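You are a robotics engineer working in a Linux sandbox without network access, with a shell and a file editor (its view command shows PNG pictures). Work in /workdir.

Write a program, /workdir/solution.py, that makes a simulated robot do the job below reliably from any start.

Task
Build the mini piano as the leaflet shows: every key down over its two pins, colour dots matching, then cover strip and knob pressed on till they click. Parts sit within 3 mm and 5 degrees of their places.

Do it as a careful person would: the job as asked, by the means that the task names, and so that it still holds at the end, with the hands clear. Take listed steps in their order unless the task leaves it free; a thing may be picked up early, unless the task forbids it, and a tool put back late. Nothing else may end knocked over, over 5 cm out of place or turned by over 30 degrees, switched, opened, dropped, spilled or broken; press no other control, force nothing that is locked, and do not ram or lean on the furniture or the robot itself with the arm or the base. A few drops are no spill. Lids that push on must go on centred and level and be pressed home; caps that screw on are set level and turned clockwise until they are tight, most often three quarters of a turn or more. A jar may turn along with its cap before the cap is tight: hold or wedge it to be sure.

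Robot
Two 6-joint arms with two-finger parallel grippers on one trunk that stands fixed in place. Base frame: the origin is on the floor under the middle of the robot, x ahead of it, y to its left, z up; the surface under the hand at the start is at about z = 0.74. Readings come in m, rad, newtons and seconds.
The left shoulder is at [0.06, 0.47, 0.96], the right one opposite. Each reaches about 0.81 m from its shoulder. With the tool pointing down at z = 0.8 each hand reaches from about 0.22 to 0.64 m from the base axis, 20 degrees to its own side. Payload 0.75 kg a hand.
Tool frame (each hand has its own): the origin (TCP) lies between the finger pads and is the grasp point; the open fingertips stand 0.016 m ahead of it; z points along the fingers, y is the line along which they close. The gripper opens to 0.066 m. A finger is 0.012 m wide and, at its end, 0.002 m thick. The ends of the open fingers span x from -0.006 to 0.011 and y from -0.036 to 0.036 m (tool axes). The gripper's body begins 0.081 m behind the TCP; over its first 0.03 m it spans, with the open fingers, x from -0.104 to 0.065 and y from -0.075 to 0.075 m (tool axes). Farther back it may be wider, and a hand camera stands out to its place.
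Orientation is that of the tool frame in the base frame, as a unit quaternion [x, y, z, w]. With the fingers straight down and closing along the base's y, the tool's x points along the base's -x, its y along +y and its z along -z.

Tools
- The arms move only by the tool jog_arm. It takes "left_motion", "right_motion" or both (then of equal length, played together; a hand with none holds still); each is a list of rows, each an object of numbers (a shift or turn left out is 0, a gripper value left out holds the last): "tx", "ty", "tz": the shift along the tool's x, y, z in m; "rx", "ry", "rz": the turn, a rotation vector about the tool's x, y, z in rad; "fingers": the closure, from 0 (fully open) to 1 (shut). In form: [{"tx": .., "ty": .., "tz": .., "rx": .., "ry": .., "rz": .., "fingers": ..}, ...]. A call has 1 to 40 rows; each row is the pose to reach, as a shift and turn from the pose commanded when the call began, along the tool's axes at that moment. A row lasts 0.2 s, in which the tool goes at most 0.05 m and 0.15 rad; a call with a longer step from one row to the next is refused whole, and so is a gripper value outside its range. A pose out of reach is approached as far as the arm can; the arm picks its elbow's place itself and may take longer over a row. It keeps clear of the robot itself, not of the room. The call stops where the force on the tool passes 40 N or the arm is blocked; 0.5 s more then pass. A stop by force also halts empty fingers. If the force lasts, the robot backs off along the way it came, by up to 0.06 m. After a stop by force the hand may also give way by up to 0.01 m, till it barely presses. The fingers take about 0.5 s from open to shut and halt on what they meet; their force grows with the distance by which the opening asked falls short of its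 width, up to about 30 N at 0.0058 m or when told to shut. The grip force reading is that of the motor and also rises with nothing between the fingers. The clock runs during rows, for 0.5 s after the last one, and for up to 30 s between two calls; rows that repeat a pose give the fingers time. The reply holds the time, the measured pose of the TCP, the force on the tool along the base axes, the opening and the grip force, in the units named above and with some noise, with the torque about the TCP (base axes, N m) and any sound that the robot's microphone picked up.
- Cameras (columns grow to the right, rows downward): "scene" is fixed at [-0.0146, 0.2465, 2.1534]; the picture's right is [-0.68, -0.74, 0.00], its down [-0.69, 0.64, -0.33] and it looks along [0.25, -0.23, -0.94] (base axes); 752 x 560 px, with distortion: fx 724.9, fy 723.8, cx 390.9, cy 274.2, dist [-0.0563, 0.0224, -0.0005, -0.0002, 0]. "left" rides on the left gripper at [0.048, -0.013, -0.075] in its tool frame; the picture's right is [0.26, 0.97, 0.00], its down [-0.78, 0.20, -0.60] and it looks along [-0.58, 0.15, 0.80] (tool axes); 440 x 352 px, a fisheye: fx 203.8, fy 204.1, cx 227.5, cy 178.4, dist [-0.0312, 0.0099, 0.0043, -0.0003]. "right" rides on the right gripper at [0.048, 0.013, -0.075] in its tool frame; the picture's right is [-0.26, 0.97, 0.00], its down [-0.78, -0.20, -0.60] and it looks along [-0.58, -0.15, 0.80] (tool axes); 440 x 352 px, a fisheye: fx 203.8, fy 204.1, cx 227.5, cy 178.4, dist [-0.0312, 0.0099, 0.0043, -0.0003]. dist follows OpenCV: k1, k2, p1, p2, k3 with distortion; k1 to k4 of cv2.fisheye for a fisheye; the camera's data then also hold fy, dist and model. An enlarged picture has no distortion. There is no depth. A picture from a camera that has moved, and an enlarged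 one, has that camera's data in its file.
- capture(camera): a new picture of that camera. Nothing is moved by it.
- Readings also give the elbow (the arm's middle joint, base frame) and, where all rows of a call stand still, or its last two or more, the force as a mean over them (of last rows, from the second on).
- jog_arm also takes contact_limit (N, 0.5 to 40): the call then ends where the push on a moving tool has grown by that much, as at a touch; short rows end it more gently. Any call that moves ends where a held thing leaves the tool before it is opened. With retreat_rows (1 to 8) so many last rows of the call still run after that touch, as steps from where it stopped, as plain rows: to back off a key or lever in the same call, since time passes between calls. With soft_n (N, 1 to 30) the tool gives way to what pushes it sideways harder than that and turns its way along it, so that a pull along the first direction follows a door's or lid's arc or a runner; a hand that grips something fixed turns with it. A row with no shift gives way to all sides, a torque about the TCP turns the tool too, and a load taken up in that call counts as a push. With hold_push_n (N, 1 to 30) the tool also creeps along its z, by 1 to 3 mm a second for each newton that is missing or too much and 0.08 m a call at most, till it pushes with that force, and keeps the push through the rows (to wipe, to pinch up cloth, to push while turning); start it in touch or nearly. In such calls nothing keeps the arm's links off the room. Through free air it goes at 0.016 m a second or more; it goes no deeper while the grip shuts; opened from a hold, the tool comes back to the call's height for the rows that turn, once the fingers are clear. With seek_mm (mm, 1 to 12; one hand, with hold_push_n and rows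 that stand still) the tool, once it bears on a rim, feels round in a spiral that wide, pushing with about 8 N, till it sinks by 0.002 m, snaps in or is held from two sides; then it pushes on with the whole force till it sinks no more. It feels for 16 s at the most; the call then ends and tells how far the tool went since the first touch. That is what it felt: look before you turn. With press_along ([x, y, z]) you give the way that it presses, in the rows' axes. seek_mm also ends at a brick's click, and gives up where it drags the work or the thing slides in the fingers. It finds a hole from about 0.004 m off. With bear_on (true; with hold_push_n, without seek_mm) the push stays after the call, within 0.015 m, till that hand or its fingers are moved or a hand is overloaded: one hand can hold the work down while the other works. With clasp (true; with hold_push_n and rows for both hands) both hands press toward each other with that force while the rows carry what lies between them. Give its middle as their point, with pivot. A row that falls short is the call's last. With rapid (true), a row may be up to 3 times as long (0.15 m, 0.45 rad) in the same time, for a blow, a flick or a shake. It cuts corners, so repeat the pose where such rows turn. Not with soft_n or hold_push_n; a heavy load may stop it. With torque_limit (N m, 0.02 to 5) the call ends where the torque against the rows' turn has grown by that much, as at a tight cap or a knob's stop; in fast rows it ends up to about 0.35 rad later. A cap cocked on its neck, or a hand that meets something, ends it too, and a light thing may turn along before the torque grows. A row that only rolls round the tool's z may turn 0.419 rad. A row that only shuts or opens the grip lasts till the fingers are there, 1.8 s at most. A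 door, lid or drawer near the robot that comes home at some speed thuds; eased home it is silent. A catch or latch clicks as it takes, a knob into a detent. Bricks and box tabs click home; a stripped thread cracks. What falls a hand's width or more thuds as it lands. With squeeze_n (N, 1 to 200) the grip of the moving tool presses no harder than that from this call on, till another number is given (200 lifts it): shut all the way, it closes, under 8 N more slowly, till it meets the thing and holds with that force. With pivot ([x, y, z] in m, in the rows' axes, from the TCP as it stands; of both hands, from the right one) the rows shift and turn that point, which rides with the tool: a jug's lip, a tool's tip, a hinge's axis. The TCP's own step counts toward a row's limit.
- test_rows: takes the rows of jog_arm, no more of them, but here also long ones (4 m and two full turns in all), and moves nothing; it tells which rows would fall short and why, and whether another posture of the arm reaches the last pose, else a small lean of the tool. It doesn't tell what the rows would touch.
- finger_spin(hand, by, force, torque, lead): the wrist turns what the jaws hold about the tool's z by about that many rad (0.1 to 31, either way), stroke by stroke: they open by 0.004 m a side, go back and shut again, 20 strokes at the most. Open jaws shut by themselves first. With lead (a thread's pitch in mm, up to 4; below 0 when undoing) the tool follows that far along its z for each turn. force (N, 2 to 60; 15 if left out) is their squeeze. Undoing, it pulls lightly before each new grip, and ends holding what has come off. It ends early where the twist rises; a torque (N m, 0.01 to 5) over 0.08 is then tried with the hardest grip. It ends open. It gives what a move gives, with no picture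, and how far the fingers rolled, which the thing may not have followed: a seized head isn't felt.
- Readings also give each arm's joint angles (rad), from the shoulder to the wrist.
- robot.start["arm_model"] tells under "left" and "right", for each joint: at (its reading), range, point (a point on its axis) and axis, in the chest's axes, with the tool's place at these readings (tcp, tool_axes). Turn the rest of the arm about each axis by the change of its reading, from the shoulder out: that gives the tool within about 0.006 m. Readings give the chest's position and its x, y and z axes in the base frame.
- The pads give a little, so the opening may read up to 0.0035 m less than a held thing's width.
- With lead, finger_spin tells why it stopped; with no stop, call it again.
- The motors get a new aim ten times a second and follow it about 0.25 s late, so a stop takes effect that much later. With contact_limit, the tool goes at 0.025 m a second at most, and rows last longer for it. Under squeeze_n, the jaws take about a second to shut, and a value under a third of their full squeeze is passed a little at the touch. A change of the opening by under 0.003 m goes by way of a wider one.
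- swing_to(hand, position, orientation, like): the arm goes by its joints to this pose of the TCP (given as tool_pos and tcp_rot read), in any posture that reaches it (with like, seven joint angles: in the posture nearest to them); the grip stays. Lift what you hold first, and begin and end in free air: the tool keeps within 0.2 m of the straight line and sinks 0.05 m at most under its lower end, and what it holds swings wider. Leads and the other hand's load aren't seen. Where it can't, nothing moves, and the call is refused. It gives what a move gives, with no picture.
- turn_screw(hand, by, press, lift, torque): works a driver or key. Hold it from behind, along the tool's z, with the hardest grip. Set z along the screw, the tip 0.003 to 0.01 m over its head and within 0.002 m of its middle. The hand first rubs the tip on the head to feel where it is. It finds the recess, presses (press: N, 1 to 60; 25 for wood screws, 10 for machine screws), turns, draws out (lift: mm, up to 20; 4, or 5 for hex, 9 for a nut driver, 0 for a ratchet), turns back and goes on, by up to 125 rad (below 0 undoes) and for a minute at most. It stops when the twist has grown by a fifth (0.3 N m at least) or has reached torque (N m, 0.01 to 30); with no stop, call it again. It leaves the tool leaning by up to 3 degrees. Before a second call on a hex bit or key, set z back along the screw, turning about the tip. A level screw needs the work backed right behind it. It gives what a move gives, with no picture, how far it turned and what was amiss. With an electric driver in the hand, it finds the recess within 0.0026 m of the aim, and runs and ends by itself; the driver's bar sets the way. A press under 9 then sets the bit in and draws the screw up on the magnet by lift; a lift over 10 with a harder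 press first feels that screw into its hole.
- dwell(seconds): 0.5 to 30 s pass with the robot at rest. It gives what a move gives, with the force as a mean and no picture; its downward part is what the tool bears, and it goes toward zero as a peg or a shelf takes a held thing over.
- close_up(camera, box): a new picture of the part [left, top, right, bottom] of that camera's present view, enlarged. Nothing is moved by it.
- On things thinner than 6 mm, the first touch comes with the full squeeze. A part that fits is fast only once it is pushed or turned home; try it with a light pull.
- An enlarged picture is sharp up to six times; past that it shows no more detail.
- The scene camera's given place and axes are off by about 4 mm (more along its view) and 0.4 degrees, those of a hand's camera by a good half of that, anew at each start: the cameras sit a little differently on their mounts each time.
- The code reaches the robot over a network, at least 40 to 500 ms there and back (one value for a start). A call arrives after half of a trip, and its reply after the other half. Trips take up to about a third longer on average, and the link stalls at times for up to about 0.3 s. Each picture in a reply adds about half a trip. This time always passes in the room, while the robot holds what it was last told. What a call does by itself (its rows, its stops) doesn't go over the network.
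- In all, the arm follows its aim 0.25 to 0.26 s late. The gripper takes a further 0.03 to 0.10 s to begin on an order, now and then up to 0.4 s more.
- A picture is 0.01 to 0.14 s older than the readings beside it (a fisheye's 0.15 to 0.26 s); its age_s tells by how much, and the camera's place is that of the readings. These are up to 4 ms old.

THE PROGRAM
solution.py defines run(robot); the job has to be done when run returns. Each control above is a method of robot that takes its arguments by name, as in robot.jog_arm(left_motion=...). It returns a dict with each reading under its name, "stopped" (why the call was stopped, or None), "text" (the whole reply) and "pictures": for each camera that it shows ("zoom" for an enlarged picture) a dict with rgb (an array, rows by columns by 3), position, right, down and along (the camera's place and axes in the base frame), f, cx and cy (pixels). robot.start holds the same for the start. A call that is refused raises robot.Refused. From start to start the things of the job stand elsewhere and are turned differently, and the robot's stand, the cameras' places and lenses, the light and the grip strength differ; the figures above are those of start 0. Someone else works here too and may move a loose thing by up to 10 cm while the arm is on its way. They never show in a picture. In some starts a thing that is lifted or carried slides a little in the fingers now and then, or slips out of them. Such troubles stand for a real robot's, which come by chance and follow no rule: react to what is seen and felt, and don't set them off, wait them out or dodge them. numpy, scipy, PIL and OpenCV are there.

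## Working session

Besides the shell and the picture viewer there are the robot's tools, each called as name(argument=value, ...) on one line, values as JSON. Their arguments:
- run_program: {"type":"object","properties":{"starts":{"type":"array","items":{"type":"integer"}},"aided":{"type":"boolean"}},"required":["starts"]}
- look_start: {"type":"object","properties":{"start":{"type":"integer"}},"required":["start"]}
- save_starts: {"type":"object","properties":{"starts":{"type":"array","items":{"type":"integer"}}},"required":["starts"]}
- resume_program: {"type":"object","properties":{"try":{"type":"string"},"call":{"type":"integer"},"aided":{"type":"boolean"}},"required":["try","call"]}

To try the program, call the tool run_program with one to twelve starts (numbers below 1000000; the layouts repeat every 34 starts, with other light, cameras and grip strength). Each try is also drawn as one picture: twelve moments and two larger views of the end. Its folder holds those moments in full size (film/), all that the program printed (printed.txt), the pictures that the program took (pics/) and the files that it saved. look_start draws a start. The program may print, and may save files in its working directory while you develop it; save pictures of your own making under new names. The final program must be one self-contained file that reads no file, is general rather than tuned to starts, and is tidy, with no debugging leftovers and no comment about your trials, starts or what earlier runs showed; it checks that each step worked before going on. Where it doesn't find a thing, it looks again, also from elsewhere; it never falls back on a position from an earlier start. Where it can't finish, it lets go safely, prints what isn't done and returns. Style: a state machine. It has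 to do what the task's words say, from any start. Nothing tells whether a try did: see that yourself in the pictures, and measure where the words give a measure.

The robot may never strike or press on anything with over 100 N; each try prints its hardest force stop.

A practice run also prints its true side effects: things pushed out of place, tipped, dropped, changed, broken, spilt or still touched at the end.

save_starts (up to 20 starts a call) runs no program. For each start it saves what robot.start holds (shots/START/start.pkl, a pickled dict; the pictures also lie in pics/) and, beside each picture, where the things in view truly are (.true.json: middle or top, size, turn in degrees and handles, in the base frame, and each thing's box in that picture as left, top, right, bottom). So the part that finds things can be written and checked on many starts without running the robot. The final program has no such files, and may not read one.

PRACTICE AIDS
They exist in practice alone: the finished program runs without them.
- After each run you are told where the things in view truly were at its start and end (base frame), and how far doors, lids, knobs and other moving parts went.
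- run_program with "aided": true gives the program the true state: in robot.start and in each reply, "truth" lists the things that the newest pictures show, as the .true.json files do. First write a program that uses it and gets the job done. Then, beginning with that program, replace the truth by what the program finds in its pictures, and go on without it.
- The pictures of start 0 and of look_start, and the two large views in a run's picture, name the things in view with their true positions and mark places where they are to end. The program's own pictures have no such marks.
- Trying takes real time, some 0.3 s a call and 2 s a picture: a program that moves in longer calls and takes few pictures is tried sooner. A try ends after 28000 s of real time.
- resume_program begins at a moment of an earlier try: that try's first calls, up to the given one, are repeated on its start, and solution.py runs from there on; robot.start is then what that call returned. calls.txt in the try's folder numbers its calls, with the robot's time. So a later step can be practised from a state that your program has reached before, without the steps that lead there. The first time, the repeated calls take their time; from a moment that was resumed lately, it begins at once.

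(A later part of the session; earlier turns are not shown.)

```bash
cd /workdir && wc -l src/*.py tails/*.py dev/*.py && cat build.py && cat src/00*.py src/10_math.py src/20_camera.py
```

```text
   103 src/10_math.py
    41 src/20_camera.py
   195 src/30_shapes.py
    89 src/35_parts.py
   125 src/40_tracker.py
    92 src/45_finder.py
   197 src/50_arm.py
   154 src/60_planner.py
   113 src/65_survey.py
    20 tails/aid.py
    20 tails/c1.py
    15 tails/rec.py
    26 tails/t1.py
    61 tails/t2.py
    70 tails/t3.py
    28 dev/ba.py
    38 dev/cam.py
    17 dev/dbg.py
    73 dev/geo.py
    75 dev/kin.py
    26 dev/layouts.py
  1125 dev/lib.py
   119 dev/track.py
  2822 total
import sys,glob
parts=[open(f).read().strip('\n') for f in sorted(glob.glob('/workdir/src/*.py'))]
text='\n\n\n'.join(parts)+'\n'
open('/workdir/dev/lib.py','w').write(text)
for t in sys.argv[1:]: text+='\n\n'+open(t).read()
open('/workdir/solution.py','w').write(text)
compile(text,'solution.py','exec')
"""Builds the mini piano: black keys, white keys, cover strip, knob.

The scene camera finds the parts. The hand cameras measure them, and the frame,
by fitting outline models. Lengths are in metres and angles in radians.
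"""
from itertools import islice

import cv2
import numpy as np
from scipy.spatial import ConvexHull
from scipy.spatial.transform import Rotation

MM = 0.001
TABLE_Z = 0.74
UP = np.array([0.0, 0.0, 1.0])


# ---------------------------------------------------------------- poses

def unit(v):
    return v / (np.linalg.norm(v, axis=-1, keepdims=True) + 1e-12)


def wrap(angle):
    return (angle + np.pi) % (2 * np.pi) - np.pi


def grid(*axes):
    return np.stack(np.meshgrid(*axes, indexing='ij'), -1).reshape(-1, len(axes))


def turn_matrix(vector):
    return cv2.Rodrigues(np.array(vector, float))[0]


def turn_vector(matrix):
    skew = (matrix - matrix.T)[[2, 0, 1], [1, 2, 0]] / 2
    if np.trace(matrix) > 2.9999:
        return skew
    return cv2.Rodrigues(np.ascontiguousarray(matrix))[0].ravel()


def about(axis, angle):
    """Rotation matrices about a coordinate axis, for one angle or many."""
    angle = np.asarray(angle, float)
    i, j = (axis + 1) % 3, (axis + 2) % 3
    R = np.zeros(angle.shape + (3, 3))
    R[..., axis, axis] = 1
    R[..., i, i] = R[..., j, j] = np.cos(angle)
    R[..., j, i] = np.sin(angle)
    R[..., i, j] = -R[..., j, i]
    return R


def pose(R, position=(0, 0, 0)):
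    T = np.zeros(np.broadcast_shapes(np.shape(R)[:-2], np.shape(position)[:-1]) + (4, 4))
    T[..., :3, :3], T[..., :3, 3], T[..., 3, 3] = R, position, 1
    return T


def shift(x=0.0, y=0.0, z=0.0):
    return pose(np.eye(3), (x, y, z))


def upright(x, y, yaw, z=TABLE_Z):
    return pose(about(2, yaw), np.stack(np.broadcast_arrays(x, y, z), -1))


def hand_down(position, yaw, lean=0.0):
    """Fingers down with the camera toward `yaw`; `lean` swings the tips that way."""
    return pose(about(2, yaw) @ about(1, -lean) @ about(0, np.pi), position)


def inverse(T):
    R = np.swapaxes(T[..., :3, :3], -1, -2)
    return pose(R, -(R @ T[..., :3, 3:])[..., 0])


def apply(T, points):
    return np.asarray(points, float) @ np.swapaxes(T[..., :3, :3], -1, -2) + (
        T[:3, 3] if T.ndim == 2 else T[..., None, :3, 3])


def nudge(T, twist):
    return T @ pose(turn_matrix(twist[3:]), twist[:3])


def twist_between(A, B):
    """Shift and turn from A to B, along A's axes."""
    D = inverse(A) @ B
    return np.r_[D[:3, 3], turn_vector(D[:3, :3])]


def yaw_of(T):
    return np.arctan2(T[..., 1, 0], T[..., 0, 0])


def tilt_of(T):
    return np.arccos(np.clip(T[2, 2], -1, 1))


class Trouble(Exception):
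    """A step did not work out."""
# ---------------------------------------------------------------- pictures

class View:
    """A picture with its lens; `T` is the camera's pose as the robot gives it."""

    def __init__(self, picture):
        self.rgb = np.asarray(picture['rgb'])
        self.size = np.array(self.rgb.shape[1::-1])
        self.f = np.array([picture['f'], picture.get('fy', picture['f'])])
        self.centre = np.array([picture['cx'], picture['cy']]) - 0.5
        self.lens, self.dist = picture.get('model'), picture.get('dist')
        U, _, V = np.linalg.svd(np.c_[picture['right'], picture['down'], picture['along']])
        self.T = pose(U @ V, picture['position'])
        self.smooth = cv2.GaussianBlur(self.rgb.astype(np.float32), (0, 0), 0.7)
        blurred = cv2.GaussianBlur(self.smooth, (0, 0), 1.3)
        self.evened = blurred / (blurred.max(2, keepdims=True) / 2 + 40)

    def pixels(self, points):
        """Where points, given in the camera's axes, lie in the picture."""
        xy, z, k = points[..., :2], points[..., 2:], self.dist
        if self.lens == 'fisheye':
            r = np.linalg.norm(xy, axis=-1, keepdims=True) + 1e-12
            angle = np.arctan2(r, z)
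            return self.centre + self.f * xy / r * angle * np.polyval([*k[3::-1], 1], angle ** 2)
        xy = xy / np.maximum(z, 1e-4)
        if self.dist is not None:
            r2 = (xy ** 2).sum(-1, keepdims=True)
            p = np.array([k[3], k[2]])
            xy = xy * (np.polyval([k[4], k[1], k[0], 1], r2) + 2 * (xy @ p)[..., None]) + p * r2
        return self.centre + self.f * xy

    def shows(self, uv, margin=3):
        inside = np.all((uv > margin) & (uv < self.size - 1 - margin), -1)
        if self.lens == 'fisheye':
            inside &= np.linalg.norm(uv - self.centre, axis=-1) < 1.06 * self.f[0] - margin
        return inside


def sample(image, uv):
    uv = uv.astype(np.float32)
    return cv2.remap(image, uv[..., 0], uv[..., 1], cv2.INTER_LINEAR, borderMode=cv2.BORDER_REPLICATE)cat: 'src/00*.py': No such file or directory
```

```bash
cd /workdir && cat src/30_shapes.py src/35_parts.py
```

```text
# ---------------------------------------------------------------- outline models

EDGE = np.dtype([('point', float, 3), ('along', float, 3), ('face', float, 3), ('beyond', float, 3),
                 ('colour', float, 3), ('radius', float), ('least', float), ('trust', float)])
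BRIGHT = np.ones(3) / 3
RED = np.array([1.0, -0.7, -0.3])
FELT = np.array([-1.6, 2.0, -0.4])
STEEL = np.array([1.0, -0.2, 0.3])
ANY = np.zeros(3)


class Shape:
    """Edge points and convex solids of a thing. Its methods take millimetres.

    An edge runs anticlockwise round its face. It is used where that face looks at the camera,
    by a cosine of `least`, and the face beyond it does not. `colour` weighs the change of red,
    green and blue from outside to inside (ANY takes every change); `radius` rounds the edge.
    """

    def __init__(self):
        self.edges = np.zeros(0, EDGE)
        self.solids = []

    def add(self, points, along, colour, face=0, beyond=0, radius=0, least=0.25):
        new = np.zeros(len(points), EDGE)
        for name, value in zip(EDGE.names, (points * MM, along, face, beyond, colour, radius * MM, least, 1)):
            new[name] = value
        self.edges = np.concatenate([self.edges, new])

    def line(self, a, b, colour, step=5, **kind):
        a, b = np.array(a, float), np.array(b, float)
        count = max(2, round(np.linalg.norm(b - a) / step))
        self.add(a + (b - a) * (np.arange(count)[:, None] + 0.5) / count, unit(b - a), colour, **kind)

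    def top(self, corners, colour, step):
        for a, b in zip(corners, np.roll(corners, -1, 0)):
            if np.linalg.norm(b - a) > 3:
                self.line(a, b, colour, step, face=UP)

    def ring(self, centre, radius, colour, count):
        R = about(2, np.arange(count) * 2 * np.pi / count)
        self.add(centre + radius * R[..., 0], R[..., 1], colour, face=UP)

    def rod(self, x, y, low, high, radius, colour, step=3):
        self.line((x, y, low), (x, y, high), colour, step, radius=radius)
        self.line((x, y, high), (x, y, low), colour, step, radius=radius)

    def solid(self, corners):
        self.solids.append(np.unique(ConvexHull(np.array(corners) * MM).equations.round(7), axis=0))

    def block(self, low, high, colour, step=5, floor=True, **kind):
        """The silhouette and solid between two level outlines."""
        faces = [high] + [[low[i - 1], low[i], high[i], high[i - 1]] for i in range(len(low))]
        normals = {}
        for face in faces + [low[::-1]] * floor:
            normal = unit(np.cross(face, np.roll(face, -1, 0)).sum(0).astype(float))
            normals.update({(face[i - 1], face[i]): normal for i in range(len(face))})
        for (a, b), normal in normals.items():
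            if (b, a) in normals:
                self.line(a, b, colour, step, face=normal, beyond=normals[b, a], **kind)
        self.solid(low + high)

    def join(self, other, T, trust=1.0):
        """A new shape: this one, and another at pose T."""
        edges = other.edges.copy()
        edges['point'] = apply(T, edges['point'])
        for name in ('along', 'face', 'beyond'):
            edges[name] = edges[name] @ T[:3, :3].T
        edges['trust'] *= trust
        both = Shape()
        both.edges = np.concatenate([self.edges, edges])
        both.solids = self.solids + other.solids_at(T)
        return both

    def solids_at(self, T):
        back = inverse(T)
        return [planes @ back for planes in self.solids]


def rectangle(x0, x1, y0, y1, z):
    return [(x0, y0, z), (x1, y0, z), (x1, y1, z), (x0, y1, z)]


def box(x0, x1, y0, y1, z0, z1):
    return rectangle(x0, x1, y0, y1, z0), rectangle(x0, x1, y0, y1, z1)


# The frame's axes: x from the key fronts to the rear pins (x = 0), y toward the knob, z from the table.
DOTS = {'red': (180, 55, 50), 'orange': (225, 128, 52), 'yellow': (225, 190, 48), 'green': (68, 140, 68),
        'teal': (58, 152, 152), 'blue': (58, 75, 155), 'purple': (130, 65, 148), 'pink': (210, 112, 138)}
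KEY_WHITE = np.array([232, 226, 212])
HUES = unit(np.array([np.subtract(rgb, np.mean(rgb)) for rgb in DOTS.values()]))
HEAD_Y = 82.25 - 23.5 * np.arange(8)
SLOT_WIDTH = np.array([70.5 / 5] * 5 + [94 / 7] * 7 + [23.5])
SLOT_Y = 94 - np.cumsum(SLOT_WIDTH) + SLOT_WIDTH / 2
WHITE_SLOTS, BLACK_SLOTS = [0, 2, 4, 5, 7, 9, 11, 12], [1, 3, 6, 8, 10]
RAIL_Z, CHEEK_Z, KEY_HEIGHT, KEY_GAP = 19.6, 46.0, 16.0, 1.2
STUDS, SHAFT = [(4, 104), (4, -104)], (-89, 119)
COVER_LIP = 9.0


def frame_shape():
    shape = Shape()
    for y, hue in zip(HEAD_Y, HUES):
        for side in (1, -1):
            x, edge = -130.8 + side * 4.5, y + side * 8
            shape.line((x, y - side * 5.5, 25.3), (x, y + side * 5.5, 25.3), hue, 3, face=UP)
            shape.line((-130.8 + side * 2.5, edge, 25.3), (-130.8 - side * 2.5, edge, 25.3), hue, 2, face=UP)
    for x in (0, -65, -103):
        for side in (1, -1):
            shape.line((x + side * 8.9, -side * 90, RAIL_Z), (x + side * 8.9, side * 90, RAIL_Z),
                       FELT, 9, face=UP, beyond=(side, 0, 0))
    for y0, y1 in ((95.8, 141.9), (-111.8, -95.8)):
        shape.block(*box(-134.2, 21.2, y0 + 2.7, y1 - 2.7, 15, CHEEK_Z - 2.7), RED, 6, False, radius=2.7)
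        shape.solid(sum(box(-136.4, 23.4, y0 + 0.5, y1 - 0.5, 0, CHEEK_Z - 0.5), []))
    for x, side in ((24, 1), (15.1, -1)):
        shape.line((x, -side * 92, 35.5), (x, side * 92, 35.5), RED, 8, face=UP, beyond=(side, 0, 0))
    shape.solid(sum(box(15.1, 24, -96, 96, 0, 35.5), []))
    shape.solid(sum(box(-135.8, -125.8, -96, 96, 0, 25.1), []))
    for y in SLOT_Y:
        shape.rod(0, y, RAIL_Z + 2, RAIL_Z + 12, 1.93, STEEL)
    for x, y in [(-65, y) for y in SLOT_Y[BLACK_SLOTS]] + [(-103, y) for y in HEAD_Y]:
        shape.rod(x, y, RAIL_Z + 1, RAIL_Z + 4, 1.93, STEEL)
    for x, y in STUDS + [SHAFT]:
        shape.rod(x, y, CHEEK_Z + 1, CHEEK_Z + 6, 2.95, -RED, 1.7)
    return shape


def head_offset(index):
    return HEAD_Y[index] - SLOT_Y[WHITE_SLOTS[index]]


def white_shape(index):
    """A white key; its origin lies under the rear hole."""
    shape, middle = Shape(), head_offset(index)
    tail, head = (SLOT_WIDTH[WHITE_SLOTS[index]] - KEY_GAP) / 2, (23.5 - KEY_GAP) / 2
    corners = np.array([(-123, middle - head), (-83.1, middle - head), (-83.1, -tail), (12, -tail),
                        (12, tail), (-83.1, tail), (-83.1, middle + head), (-123, middle + head)])
    shape.top(np.c_[corners, [KEY_HEIGHT] * 8], BRIGHT, 4)
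    shape.ring((-109, middle, KEY_HEIGHT), 8, HUES[index] - BRIGHT / 2, 20)
    shape.ring((0, 0, KEY_HEIGHT), 2.55, -BRIGHT, 8)
    shape.solid(sum(box(-123, -83.1, middle - head, middle + head, 0, KEY_HEIGHT), []))
    shape.solid(sum(box(-83.1, 12, -tail, tail, 0, KEY_HEIGHT), []))
    return shape


def black_shape():
    """A black key; its origin lies under the rear hole. Its gloss may be darker or brighter than the ground."""
    shape, cap = Shape(), rectangle(-77, -20.4, -4.95, 4.95, 27)
    shape.block(*box(-82, 12, -6, 6, 0, KEY_HEIGHT), ANY, 3, least=0.03)
    shape.block(rectangle(-82, -20.4, -6, 6, KEY_HEIGHT), cap, ANY, 3, False, least=0.03)
    shape.top(cap, ANY, 4)
    shape.top(rectangle(-30, 12, -6, 6, KEY_HEIGHT), ANY, 3)
    shape.ring((0, 0, KEY_HEIGHT), 2.7, -BRIGHT, 12)
    return shape


def cover_shape():
    shape = Shape()
    shape.top(rectangle(-112, 112, -21, 21, 18), ANY, 3.5)
    for side in (1, -1):
        shape.line((-90 * side, 21 * side, 0), (90 * side, 21 * side, 0), RED, 8, face=(0, side, 0))
        shape.ring((104 * side, 0, 18), 3.3, -BRIGHT, 14)
    shape.solid(sum(box(-112, 112, -21, 21, COVER_LIP, 18), []))
    shape.solid(sum(box(-94, 94, -21, 21, 0, COVER_LIP), []))
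    return shape


def knob_shape():
    shape = Shape()
    shape.ring((0, 0, 18), 7.9, BRIGHT, 32)
    shape.rod(0, 0, 2, 14, 10.8, -BRIGHT, 1.5)
    shape.solid([(10.3 * np.cos(a), 10.3 * np.sin(a), z) for a in np.arange(8) * np.pi / 4 for z in (0, 17)])
    return shape


def fingertip_shape(opening):
    """The fingertips' silhouettes, as the hand's own camera sees them."""
    shape, half = Shape(), opening / 2 / MM
    for side in (1, -1):
        for ends in (((-12, half + 1.9, -20), (-5.2, half, 0)), ((-5.2, half, 0), (5.2, half, 0)),
                     ((5.2, half + 0.8, 0), (9.2, half + 10.2, -20))):
            shape.line(*(np.array(ends) * (1, side, 1))[::-side], -BRIGHT, 1.2)
    return shape


def finger_shape(opening):
    """Solids that hold the fingers."""
    shape, half = Shape(), opening / 2 / MM
    for side in (1, -1):
        for sections in (((-5.7, 5.7, -0.2, 1.8, 0.3), (-19, 14, 2, 20, -38)),
                         ((-18, 13, 2, 20, -36), (-24, 22, 4.5, 28, -49), (-38, 25, 7, 40, -68),
                          (-38, 25, 9, 60, -90))):
            shape.solid([(x, side * (half + y), z) for section in sections for x, y, z in rectangle(*section)])
    return shape
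# ---------------------------------------------------------------- parts

KEY_LEANS = [-0.42, -0.28, -0.12, 0.12, 0.28, 0.42]
WIDE_LEANS = [-0.95, -0.8, -0.68, -0.55] + KEY_LEANS + [0.55, 0.68]


def place_mm(x, y, z):
    return shift(x * MM, y * MM, z * MM)


def grips_along(places, y, leans, yaws=(0, np.pi), height=9.0):
    """Fingertip poses on a part that lies along x."""
    x, yaw, lean = grid(places, yaws, leans).T
    return hand_down(np.c_[x, np.full_like(x, y), height + 5.2 * np.abs(lean)] * MM, yaw, lean)


class Part:
    """A loose part.

    `seat` is its place in the frame, `holes` what must meet the pins, `turns` its symmetry.
    `grips` serve to fit it, `spare_grips` only to move it on the table.
    `stages` are the heights over its seat at which it is lined up; it is let go at the last.
    """

    turns = np.eye(4)[None]
    clicks = False

    def __init__(self, name, step, shape, seat, holes, bounds):
        self.name, self.step, self.shape, self.seat = name, step, shape, seat
        self.holes = np.array(holes, float) * MM
        self.corners = np.array(sum(box(*bounds), [])) * MM
        self.middle = self.corners.mean(0)
        self.length, self.width, self.height = np.ptp(self.corners, axis=0)
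        self.pose, self.placed, self.tries = None, False, 0


class BlackKey(Part):
    stages = np.array([27, 13, 2]) * MM

    def __init__(self, slot):
        super().__init__('black key', 0, black_shape(), place_mm(0, SLOT_Y[slot], RAIL_Z),
                         [(0, 0, 0), (-65, 0, 0)], (-82, 12, -6, 6, 0, 27))
        self.grips = grips_along([-45, -62], 0, KEY_LEANS)
        self.spare_grips = grips_along([-75, -60, -45, -28, -10, 5], 0, WIDE_LEANS)


class WhiteKey(Part):
    stages = np.array([31, 18.5, 9]) * MM

    def __init__(self, index):
        y, half = head_offset(index), (23.5 - KEY_GAP) / 2
        super().__init__(list(DOTS)[index] + ' key', 1 if index < 3 else 2, white_shape(index),
                         place_mm(0, SLOT_Y[WHITE_SLOTS[index]], RAIL_Z), [(0, 0, 0), (-103, y, 0)],
                         (-123, 12, y - half, y + half, 0, KEY_HEIGHT))
        self.index = index
        self.grips = grips_along([-94], y, KEY_LEANS)
        self.spare_grips = np.concatenate([grips_along([-115, -94], y, WIDE_LEANS),
                                           grips_along([-65, -45, -20, 3], 0, WIDE_LEANS)])


class Cover(Part):
    stages = np.array([22, 12]) * MM
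    turns = pose(about(2, [0, np.pi]))
    clicks = True

    def __init__(self):
        super().__init__('cover strip', 3, cover_shape(),
                         place_mm(STUDS[0][0], 0, CHEEK_Z - COVER_LIP) @ pose(about(2, np.pi / 2)),
                         [(y, 0, COVER_LIP) for _, y in STUDS], (-112, 112, -21, 21, 0, 18))
        self.grips = grips_along([0], 0, [-0.3, -0.15, 0, 0.15, 0.3], [0], 10.5)
        self.spare_grips = grips_along([-60, -30, 0, 30, 60], 0, WIDE_LEANS, [0], 10.5)


class Knob(Part):
    stages = np.array([22, 14]) * MM
    turns = pose(about(2, np.arange(16) * np.pi / 8))
    clicks = True

    def __init__(self):
        super().__init__('knob', 4, knob_shape(), place_mm(*SHAFT, CHEEK_Z), [(0, 0, 0)],
                         (-11, 11, -11, 11, 0, 18))
        self.grips = grips_along([0], 0, KEY_LEANS + [0], [0], 8)
        self.spare_grips = grips_along([0], 0, WIDE_LEANS, [0], 8)



def make_parts():
    """The parts in the leaflet's order."""
    return [BlackKey(slot) for slot in BLACK_SLOTS] + [WhiteKey(i) for i in range(8)] + [Cover(), Knob()]
```

```bash
cd /workdir && cat src/40_tracker.py src/45_finder.py src/50_arm.py
```

```text
# ---------------------------------------------------------------- fitting outlines to a picture

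def hidden(points, eye, solids):
    ray = unit(eye - points)
    points = points + 1.2 * MM * ray
    length = np.linalg.norm(eye - points, axis=1)
    blocked = np.zeros(len(points), bool)
    for planes in solids:
        rate = ray @ planes[:, :3].T + 1e-12
        reach = -(points @ planes[:, :3].T + planes[:, 3]) / rate
        blocked |= np.where(rate < 0, reach, 0).max(1).clip(0) < np.where(rate > 0, reach, 9).min(1).clip(0, length)
    return blocked


def seen_edges(view, shape, T, covers=()):
    """The edges in sight with the thing at T in the camera: the edges, their points, and outward steps."""
    edges, eye = shape.edges, inverse(T)[:3, 3]
    ray = unit(eye - edges['point'])
    outward = unit(np.cross(edges['along'], ray))
    points = edges['point'] + edges['radius'][:, None] * outward
    facing = lambda name: (edges[name] * ray).sum(1)
    keep = ((facing('face') > edges['least']) | ~edges['face'].any(1)) & (facing('beyond') < 0.04)
    keep &= (np.abs(facing('along')) < 0.93) & view.shows(view.pixels(apply(T, points)))
    edges, points, outward = edges[keep], points[keep], outward[keep]
    keep = ~hidden(points + 0.4 * MM * outward, eye, shape.solids)
    for side in (2, -2):
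        inside = apply(T, points + side * outward * np.linalg.norm(eye - points, axis=1)[:, None] / view.f[0])
        keep &= ~hidden(inside, np.zeros(3), covers)
    return edges[keep], points[keep], outward[keep]


def edge_pixels(view, T, edges, points, outward):
    """Pixels of edge points, and the outward normals there."""
    uv = view.pixels(apply(T, points))
    normal = unit(view.pixels(apply(T, points + 1e-4 * edges['along'])) - uv)[:, ::-1] * (-1, 1)
    side = ((view.pixels(apply(T, points + 1e-4 * outward)) - uv) * normal).sum(1)
    return uv, normal * np.sign(side)[:, None]


def weigh(change, colour):
    return np.where(colour.any(-1), (change * colour).sum(-1), 0.6 * np.linalg.norm(change, axis=-1))


def find_edges(view, uv, normal, colour, reach):
    """Offsets along the normals to the best step of the right colour, and how clear each is."""
    steps = np.arange(-2 * int(reach + 2), 2 * int(reach + 2) + 1) * 0.5
    strip = sample(view.smooth, uv[:, None] + normal[:, None] * steps[:, None])
    drop, level = weigh(strip[:, :-4] - strip[:, 4:], colour[:, None]), strip.max(2)
    contrast = (drop / (level[:, :-4] / 2 + level[:, 4:] / 2 + 12))[:, 1:-1]
    contrast = contrast * ((drop[:, 1:-1] >= drop[:, :-2]) & (drop[:, 1:-1] > drop[:, 2:]))
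    steps = steps[3:-3]
    best = (np.minimum(contrast, 0.4) * np.exp(-(steps / reach) ** 2)).argmax(1)
    row = np.arange(len(best))
    a, b, c = (drop[row, best + i] for i in range(3))
    offset = steps[best] + np.clip(0.25 * (a - c) / np.minimum(a - 2 * b + c, -1e-6), -0.5, 0.5)
    return offset, np.clip((contrast[row, best] - 0.04) / 0.12, 0, 1)


class Fit:
    """The pose T of a shape in a camera, refined from a guess.

    `spread` tells how far, along the shape's axes, it may lie from the guess.
    `share` is the part of the visible outline that the picture bears out.
    """

    def __init__(self, view, shape, T, spread, covers=(), reaches=(4, 2.5, 2)):
        stiffness = np.diag(np.array(spread, float) ** -2)
        self.T, self.share, self.merit, self.information = T, 0.0, 0.0, np.zeros((6, 6))
        for reach in reaches:
            edges, points, outward = seen_edges(view, shape, self.T, covers)
            if len(edges) < 8:
                self.share = self.merit = 0.0
                return
            uv, normal = edge_pixels(view, self.T, edges, points, outward)
            offset, clarity = find_edges(view, uv, normal, edges['colour'], reach)
            J = np.stack([((view.pixels(apply(nudge(self.T, step), points)) - uv) * normal).sum(1)
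                          for step in np.eye(6) * 1e-5], 1) / 1e-5
            pull, twist = stiffness @ twist_between(T, self.T), np.zeros(6)
            for scale in (1, 0.6, 0.4, 0.3):
                weight = edges['trust'] * clarity / (1 + ((offset - J @ twist) / scale / reach) ** 2) ** 2 / 0.6 ** 2
                self.information = J.T @ (J * weight[:, None])
                twist = np.linalg.solve(self.information + stiffness, J.T @ (weight * offset) - pull)
            self.T = nudge(self.T, twist)
            self.matched = (np.abs(offset - J @ twist) < 1) & (clarity > 0.2)
            self.uv, self.edges = uv + normal * (J @ twist)[:, None], edges
            self.share = np.average(self.matched, weights=edges['trust'])
            self.merit = self.share ** 2 * edges['trust'].sum()


def likely_poses(view, shape, T, ranges, covers, pivot):
    """Of the poses within `ranges` of T, the few unlike ones whose outline has the most contrast."""
    seen = seen_edges(view, shape, T, covers)
    if len(seen[0]) < 8:
        return [T]
    edges, points, outward = (array[::len(array) // 130 + 1] for array in seen)
    uv, normal = edge_pixels(view, T, edges, points, outward)
    pivot = shift(*(points.mean(0) if pivot is None else pivot))
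    moved = lambda twists: (T @ pivot @ pose(Rotation.from_rotvec(twists[:, 3:]).as_matrix(), twists[:, :3])
                            @ inverse(pivot))
    travel = np.linalg.norm(view.pixels(apply(moved(np.eye(6) * 1e-4), points)) - uv, axis=-1).mean(1) / 1e-4
    counts = np.array(ranges) * travel / 2.6
    while np.prod(2 * np.ceil(counts) + 1) > 20000:
        counts *= 0.93
    guesses = moved(grid(*[np.arange(-n, n + 1) * limit / max(n, 1) for n, limit in zip(np.ceil(counts), ranges)]))
    scores = []
    for some in np.array_split(guesses.astype(np.float32), len(guesses) // 1000 + 1):
        uv = view.pixels(apply(some, points))
        change = weigh(sample(view.evened, uv - 2 * normal) - sample(view.evened, uv + 2 * normal), edges['colour'])
        scores.append(change.clip(-0.3, 0.3) @ edges['trust'])
    ranked, likely = guesses[np.argsort(-np.concatenate(scores))[:300]], []
    while len(ranked) and len(likely) < 3:
        likely.append(ranked[0])
        uv = view.pixels(apply(ranked, points))
        ranked = ranked[np.linalg.norm(uv - uv[0], axis=-1).mean(1) > 3.5]
    return likely


def best_of(fits):
    return max(fits, key=lambda fit: fit.merit)


def search(view, shape, T, ranges, spread, covers=(), pivot=None, reaches=(4, 2.5, 2)):
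    """The best fit within `ranges` of T: shifts along the shape's axes, then turns about `pivot`."""
    return best_of(Fit(view, shape, guess, spread, covers, reaches)
                   for guess in likely_poses(view, shape, T, ranges, covers, pivot))
# ---------------------------------------------------------------- finding things on the table

CELL = 2.5 * MM
MAP_CORNER = np.array([0.1, -0.85])
MAP_SIZE = (320, 600)
MAP_XY = MAP_CORNER + CELL * np.moveaxis(np.indices(MAP_SIZE), 0, -1)


def stamp(rectangles, yaw):
    """A kernel that averages over rectangles, given in millimetres, turned by yaw."""
    half = int(max(np.hypot(max(-x0, x1), max(-y0, y1)) for x0, x1, y0, y1 in rectangles) * MM / CELL) + 1
    x, y = np.tensordot(about(2, -yaw)[:2, :2], np.mgrid[-half:half + 1, -half:half + 1] * CELL / MM, 1)
    inside = lambda v, low, high: np.clip(np.minimum(v - low, high - v) * MM / CELL + 0.5, 0, 1)
    kernel = sum(inside(x, x0, x1) * inside(y, y0, y1) for x0, x1, y0, y1 in rectangles)
    return (kernel / kernel.sum()).astype(np.float32)


def bar_pattern(length, width, gap):
    """A bar, and the four sides of a border round it."""
    x, y = length / 2, width / 2
    return ([(-x, x, -y, y)], [(-x, x, y + gap, y + gap + 7)], [(-x, x, -y - gap - 7, -y - gap)],
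            [(x + gap, x + gap + 10, -y, y)], [(-x - gap - 10, -x - gap, -y, y)])


def peaks(feature, pattern, yaws, least, apart):
    """Poses, best first, at which a feature fills the pattern's first region and none of its others."""
    best, heading = np.zeros(MAP_SIZE, np.float32), np.zeros(MAP_SIZE)
    for yaw in yaws:
        inside, *around = (cv2.filter2D(feature, -1, stamp(region, yaw)) for region in pattern)
        score = inside - np.max(around, 0) / 2 - np.mean(around, 0)
        heading[score > best] = yaw
        best = np.maximum(best, score)
    while best.max() > least:
        cell = np.unravel_index(best.argmax(), MAP_SIZE)
        T = upright(*MAP_XY[cell], heading[cell])
        yield T
        best[np.all(np.abs((MAP_XY - T[:2, 3]) @ T[:2, :2]) < np.array(apart) * MM, -1)] = 0


class TopView:
    """A picture laid out flat at some height, and compared with the table's own colour."""

    def __init__(self, view, camera, height, covers=()):
        points = apply(inverse(camera), np.dstack([MAP_XY, np.full(MAP_SIZE, TABLE_Z + height)]))
        uv = view.pixels(points)
        steep = camera[2, 3] - TABLE_Z > 0.4 * np.linalg.norm(points, axis=-1)
        self.seen = view.shows(uv) & (points[..., 2] > 0) & steep
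        self.seen[self.seen] = ~hidden(points[self.seen], np.zeros(3), covers)
        logs = np.log(sample(view.rgb.astype(np.float32), uv) + 8)
        middle = self.seen & (np.abs(MAP_XY - (0.42, -0.15)) < (0.2, 0.45)).all(-1)
        ground = np.median(logs[middle if middle.any() else self.seen], 0)
        for tolerance in (0.3, 0.2, 0.15):
            self.compare(logs - ground)
            weight = (self.seen & (np.abs(self.light) < tolerance) & (self.tint < 0.1))[..., None] + 1e-3
            blurred = cv2.GaussianBlur(np.dstack([np.where(weight > 1, logs, ground) * weight, weight])[::4, ::4],
                                       (0, 0), 5)
            ground = cv2.resize(blurred[..., :3] / blurred[..., 3:], MAP_SIZE[::-1])
        self.compare(logs - ground)
        self.bare = self.seen & (np.abs(self.light + 0.05) < 0.25) & (self.tint < 0.12)

    def compare(self, change):
        self.light = change.mean(-1)
        self.tint = np.linalg.norm(change - self.light[..., None], axis=-1)
        self.redness = change[..., 0] - change[..., 1:].mean(-1)

    def ramp(self, value, low, high):
        return (np.clip((value - low) / (high - low), 0, 1) * self.seen).astype(np.float32)

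    def white(self):
        return self.ramp(self.light, 0.15, 0.45)

    def dark(self):
        return self.ramp(-self.light, 0.08, 0.5) * self.ramp(-self.tint, -0.4, -0.2)

    def red(self):
        return self.ramp(self.redness, 0.3, 0.7)


def read_dot(view, bar):
    """Which key a white bar in the camera is, and where its dot lies along the bar's axes."""
    patch = grid(np.arange(-76, 77, 1.5), np.arange(-13.5, 14, 1.5), [KEY_HEIGHT]) * MM
    rgb = sample(view.smooth, view.pixels(apply(bar, patch))[None])[0]
    rgb /= np.median(rgb[np.argsort(-rgb.min(1))[:300]], 0) + 1
    chroma = rgb - rgb.mean(1, keepdims=True)
    vivid = np.argsort(-np.linalg.norm(chroma, axis=1))[:45]
    colour = np.median(rgb[vivid], 0)
    dots = np.array(list(DOTS.values())) / KEY_WHITE
    hue = unit(dots - dots.mean(1, keepdims=True)) - unit(colour - colour.mean())
    unlike = np.linalg.norm(hue, axis=1) + 0.5 * np.linalg.norm(dots - colour, axis=1)
    index = unlike.argmin() if np.ptp(colour) > 0.15 else None
    read_dot.last = colour, unlike
    return index, np.median(patch[vivid], 0)
# ---------------------------------------------------------------- arms

JOINTS = [0, 1, 3, 4, 5, 6]
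UPPER_ARM = np.array([0.0595, 0.0, 0.3])
FOREARM = np.array([0.0, 0.0, 0.3])
WRIST_TO_TCP = 0.1998
TCP_TO_TIP = shift(0.002, 0.0, 0.016)
FULL_OPENING = 0.066
JOINT_STEP = np.array([0.08, 0.05, 0.06, 0.14, 0.14, 0.14])
ROW_NAMES = ('tx', 'ty', 'tz', 'rx', 'ry', 'rz')


def forward(q):
    """TCP poses relative to the shoulder."""
    q = np.moveaxis(np.asarray(q, float), -1, 0)
    upper = about(2, q[0]) @ about(1, q[1])
    fore = upper @ about(1, q[2])
    R = fore @ about(2, q[3]) @ about(1, q[4]) @ about(2, q[5])
    return pose(R, upper @ UPPER_ARM + fore @ FOREARM + R[..., 2] * WRIST_TO_TCP)


def backward(T):
    """Elbow-up joint angles for TCP poses relative to the shoulder; nan out of reach."""
    x, y, z = np.moveaxis(T[..., :3, 3] - T[..., :3, 2] * WRIST_TO_TCP, -1, 0)
    a, b, crank = np.linalg.norm(UPPER_ARM), FOREARM[2], np.arctan2(UPPER_ARM[0], UPPER_ARM[2])
    with np.errstate(invalid='ignore'):
        bend = np.arccos((x * x + y * y + z * z - a * a - b * b) / (2 * a * b))
    q0 = np.arctan2(y, x)
    q1 = np.arctan2(np.hypot(x, y), z) - np.arctan2(b * np.sin(bend), a + b * np.cos(bend)) - crank
    q2 = bend + crank
    W = about(1, -q1 - q2) @ about(2, -q0) @ T[..., :3, :3]
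    return np.stack([q0, q1, q2, np.arctan2(W[..., 1, 2], W[..., 0, 2]),
                     np.arccos(np.clip(W[..., 2, 2], -1, 1)),
                     np.arctan2(W[..., 2, 1], -W[..., 2, 0])], -1)


def route(start, end, pace):
    """Postures, one a row, that take the TCP round the shoulder at an even rate of climb."""
    def at(share):
        q = start + (end - start) * share[:, None]
        T = forward(q)
        polar = np.array([(np.hypot(x, y), np.arctan2(y, x), z) for x, y, z in forward([start, end])[:, :3, 3]])
        radius, angle, z = (polar[0] + (polar[1] - polar[0]) * share[:, None]).T
        T[:, :3, 3] = np.c_[radius * np.cos(angle), radius * np.sin(angle), z]
        change = wrap(backward(T) - q)
        return q + change if np.all(np.abs(change) < 0.6) else q

    share = np.linspace(0, 1, 17)
    q = at(share)
    T = forward(q)
    steps = np.array([twist_between(a, b) for a, b in zip(T, T[1:])])
    rows = np.max([np.abs(np.diff(q, axis=0) / JOINT_STEP).max(1),
                   np.linalg.norm(steps[:, :3], axis=1) / pace,
                   np.linalg.norm(steps[:, 3:], axis=1) / 0.12], 0)
    rows = np.r_[0, np.cumsum(rows + 1e-9)]
    count = int(rows[-1]) + 2
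    ease = np.minimum(1, 0.55 * np.minimum(np.arange(1, count + 1), np.arange(count, 0, -1)))
    return at(np.interp(np.r_[0, np.cumsum(ease)] / ease.sum() * rows[-1], rows, share))


def joint_play(q):
    """Sag of the soft joints under gravity, and half the width of their dead band."""
    reach = np.hypot(*forward(q)[:2, 3])
    fore = reach - (about(1, q[1]) @ UPPER_ARM)[0]
    sag = np.array([0, 2 + 44 * reach, 13 - 28 * fore, 0, 0, 0])
    band = np.array([2.4, 9 + 24 * reach, 1 + 28 * fore, 3, 4.5, 4.5])
    return sag * 1e-3, band * 1e-3


class Arm:
    """One arm. Its poses are those of the point between the fingertips.

    `errors` holds what the readings are off by: six joint angles and the shoulder's place.
    """

    def __init__(self, robot, side):
        self.robot, self.side = robot, side
        model = robot.start['arm_model'][side]
        mirror = np.sign(model['axis'][0][2])
        self.signs = np.array([mirror, 1, 1, mirror, 1, mirror])
        chest = pose(np.array(robot.start['chest axes']).T, robot.start['chest position'])
        self.shoulder = chest @ shift(*model['point'][1])
        self.limits = np.array(model['range'])[JOINTS]
        tcp = self.shoulder @ forward(np.array(model['at'])[JOINTS] * self.signs)
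        self.given_mount = inverse(tcp) @ View(robot.start['pictures'][side]).T
        self.mount = inverse(TCP_TO_TIP) @ self.given_mount
        self.errors = np.zeros(9)
        self.doubt = np.diag([0.025, 0.02, 0.02, 0.05, 0.04, 0.05, 0.008, 0.008, 0.004]) ** 2
        self.extra_lag = np.zeros((3, 6))
        self.read(robot.start)
        self.command, self.command_known = self.q.copy(), False

    def read(self, reply):
        self.reply = reply
        self.q = np.array(reply[self.side + '_joint angles'])[JOINTS] * self.signs
        self.opening = reply[self.side + '_grip_width']

    def tip(self, q=None, errors=None):
        q = self.q if q is None else q
        errors = self.errors if errors is None else errors
        return shift(*errors[6:]) @ self.shoulder @ forward(q + errors[:6]) @ TCP_TO_TIP

    def camera(self):
        return self.tip() @ self.mount

    def solve(self, T):
        base = shift(*self.errors[6:]) @ self.shoulder
        return wrap(backward(inverse(base) @ T @ inverse(TCP_TO_TIP)) - self.errors[:6])

    def allows(self, q, reserve=0.0):
        """Whether postures keep off the joints' ends, the straight elbow and the straight wrist."""
        margin = reserve * np.array([0.03, 0.015, 0.06, 0.03, 0.04, 0.06])
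        low = np.maximum(self.limits[:, 0] + 0.01, [-1.6, -9, 0.36, -1.7, 0.2, -9])
        high = np.minimum(self.limits[:, 1] - 0.01, [1.6, 9, 2.8, 1.7, 9, 9])
        return np.all((q > low + margin) & (q < high - margin), -1)

    def look(self):
        return View(self.robot.capture(camera=self.side)['pictures'][self.side])

    def finger_solids(self):
        return finger_shape(self.opening).solids_at(inverse(self.mount))

    def link_solids(self):
        """Solids that hold the whole arm."""
        upper = about(2, self.q[0]) @ about(1, self.q[1])
        elbow, tip = upper @ UPPER_ARM, inverse(self.shoulder) @ self.tip()
        wrist, cube = apply(tip, (0, 0, -0.21)), grid(*[(-0.055, 0.055)] * 3)
        shape = Shape()
        for a, b in ((-0.12 * UP, 0 * UP), (0 * UP, elbow), (elbow, wrist)):
            shape.solid(np.r_[a + cube, b + cube] / MM)
        shape.solid(apply(tip, hand_points(FULL_OPENING) * 1.1) / MM)
        return shape.solids_at(self.shoulder)

    def calibrate(self, fit, true_pose):
        """Corrects `errors` by a fit of something whose pose is known."""
        noise = np.linalg.inv(fit.information + np.eye(6)) + np.diag([1 * MM] * 3 + [0.004] * 3) ** 2
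        miss = lambda errors: twist_between(true_pose, self.tip(errors=errors) @ self.mount @ fit.T)
        errors = self.errors
        for _ in range(3):
            J = np.stack([miss(errors + step) - miss(errors - step) for step in np.eye(9) * 1e-4], 1) / 2e-4
            gain = self.doubt @ J.T @ np.linalg.inv(J @ self.doubt @ J.T + noise)
            errors = self.errors - gain @ (miss(errors) + J @ (self.errors - errors))
        self.errors, self.doubt = errors, self.doubt - gain @ J @ self.doubt

    def send(self, commands, opening=None, **options):
        """Plays joint commands, one a row. Returns whether they ran to their end."""
        for first in range(0, len(commands), 40):
            some, origin = commands[first:first + 40], forward(self.command)
            rows = [dict(zip(ROW_NAMES, twist_between(origin, T).tolist())) for T in forward(some)]
            if opening is not None:
                rows[0]['fingers'] = float(np.clip(1 - opening / FULL_OPENING, 0, 1))
            self.read(self.robot.jog_arm(**{self.side + '_motion': rows}, **options))
            if self.reply['stopped']:
                self.command, self.command_known = self.q.copy(), False
                return False
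            self.command = np.array(some[-1])
        return True

    def set_fingers(self, opening, **options):
        self.send([self.command], opening, **options)

    def settle_command(self):
        """An absolute order, in free air, after which the commanded pose is known."""
        q = self.q - joint_play(self.q)[0]
        T = self.shoulder @ forward(q)
        self.read(self.robot.swing_to(hand=self.side, position=T[:3, 3].tolist(),
                                      orientation=Rotation.from_matrix(T[:3, :3]).as_quat().tolist(),
                                      like=np.insert(q * self.signs, 2, 0).tolist()))
        self.command, self.command_known = q, not self.reply['stopped']

    def move_joints(self, goal, pace=0.04, exact=True, free=True, opening=None):
        """Moves with each joint's command led by its sag and dead band, and ends inside the band."""
        path = route(self.q, goal, pace)
        ways = np.sign(np.gradient(path, axis=0)).astype(int) * (np.ptp(path, axis=0) > 0.8e-3)
        joints, commands = np.arange(6), []
        for q, way in zip(path, ways):
            sag, band = joint_play(q)
            commands.append(q - sag + way * band - self.extra_lag[way, joints])
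        if exact:
            commands += [commands[-1]] * 2 + [goal - sag - self.extra_lag[0]]
        if not self.send(commands, opening):
            return False
        if exact and free:
            moved = (np.abs(goal - path[0]) > 3e-3) & (way != 0)
            miss = np.clip(self.q - goal, -8e-3, 8e-3) * moved
            self.extra_lag += 0.15 * miss
            self.extra_lag[way, joints] += 0.2 * miss
        return True

    def move(self, T, **how):
        goal = self.solve(T)
        if not self.allows(goal):
            raise Trouble('a pose is out of the %s arm\'s reach' % self.side)
        for slowness in (1, 2, 4):
            if self.move_joints(goal, **{**how, 'pace': how.get('pace', 0.04) / slowness}):
                return
        raise Trouble('the %s arm was stopped: %s' % (self.side, self.reply['stopped']))
```

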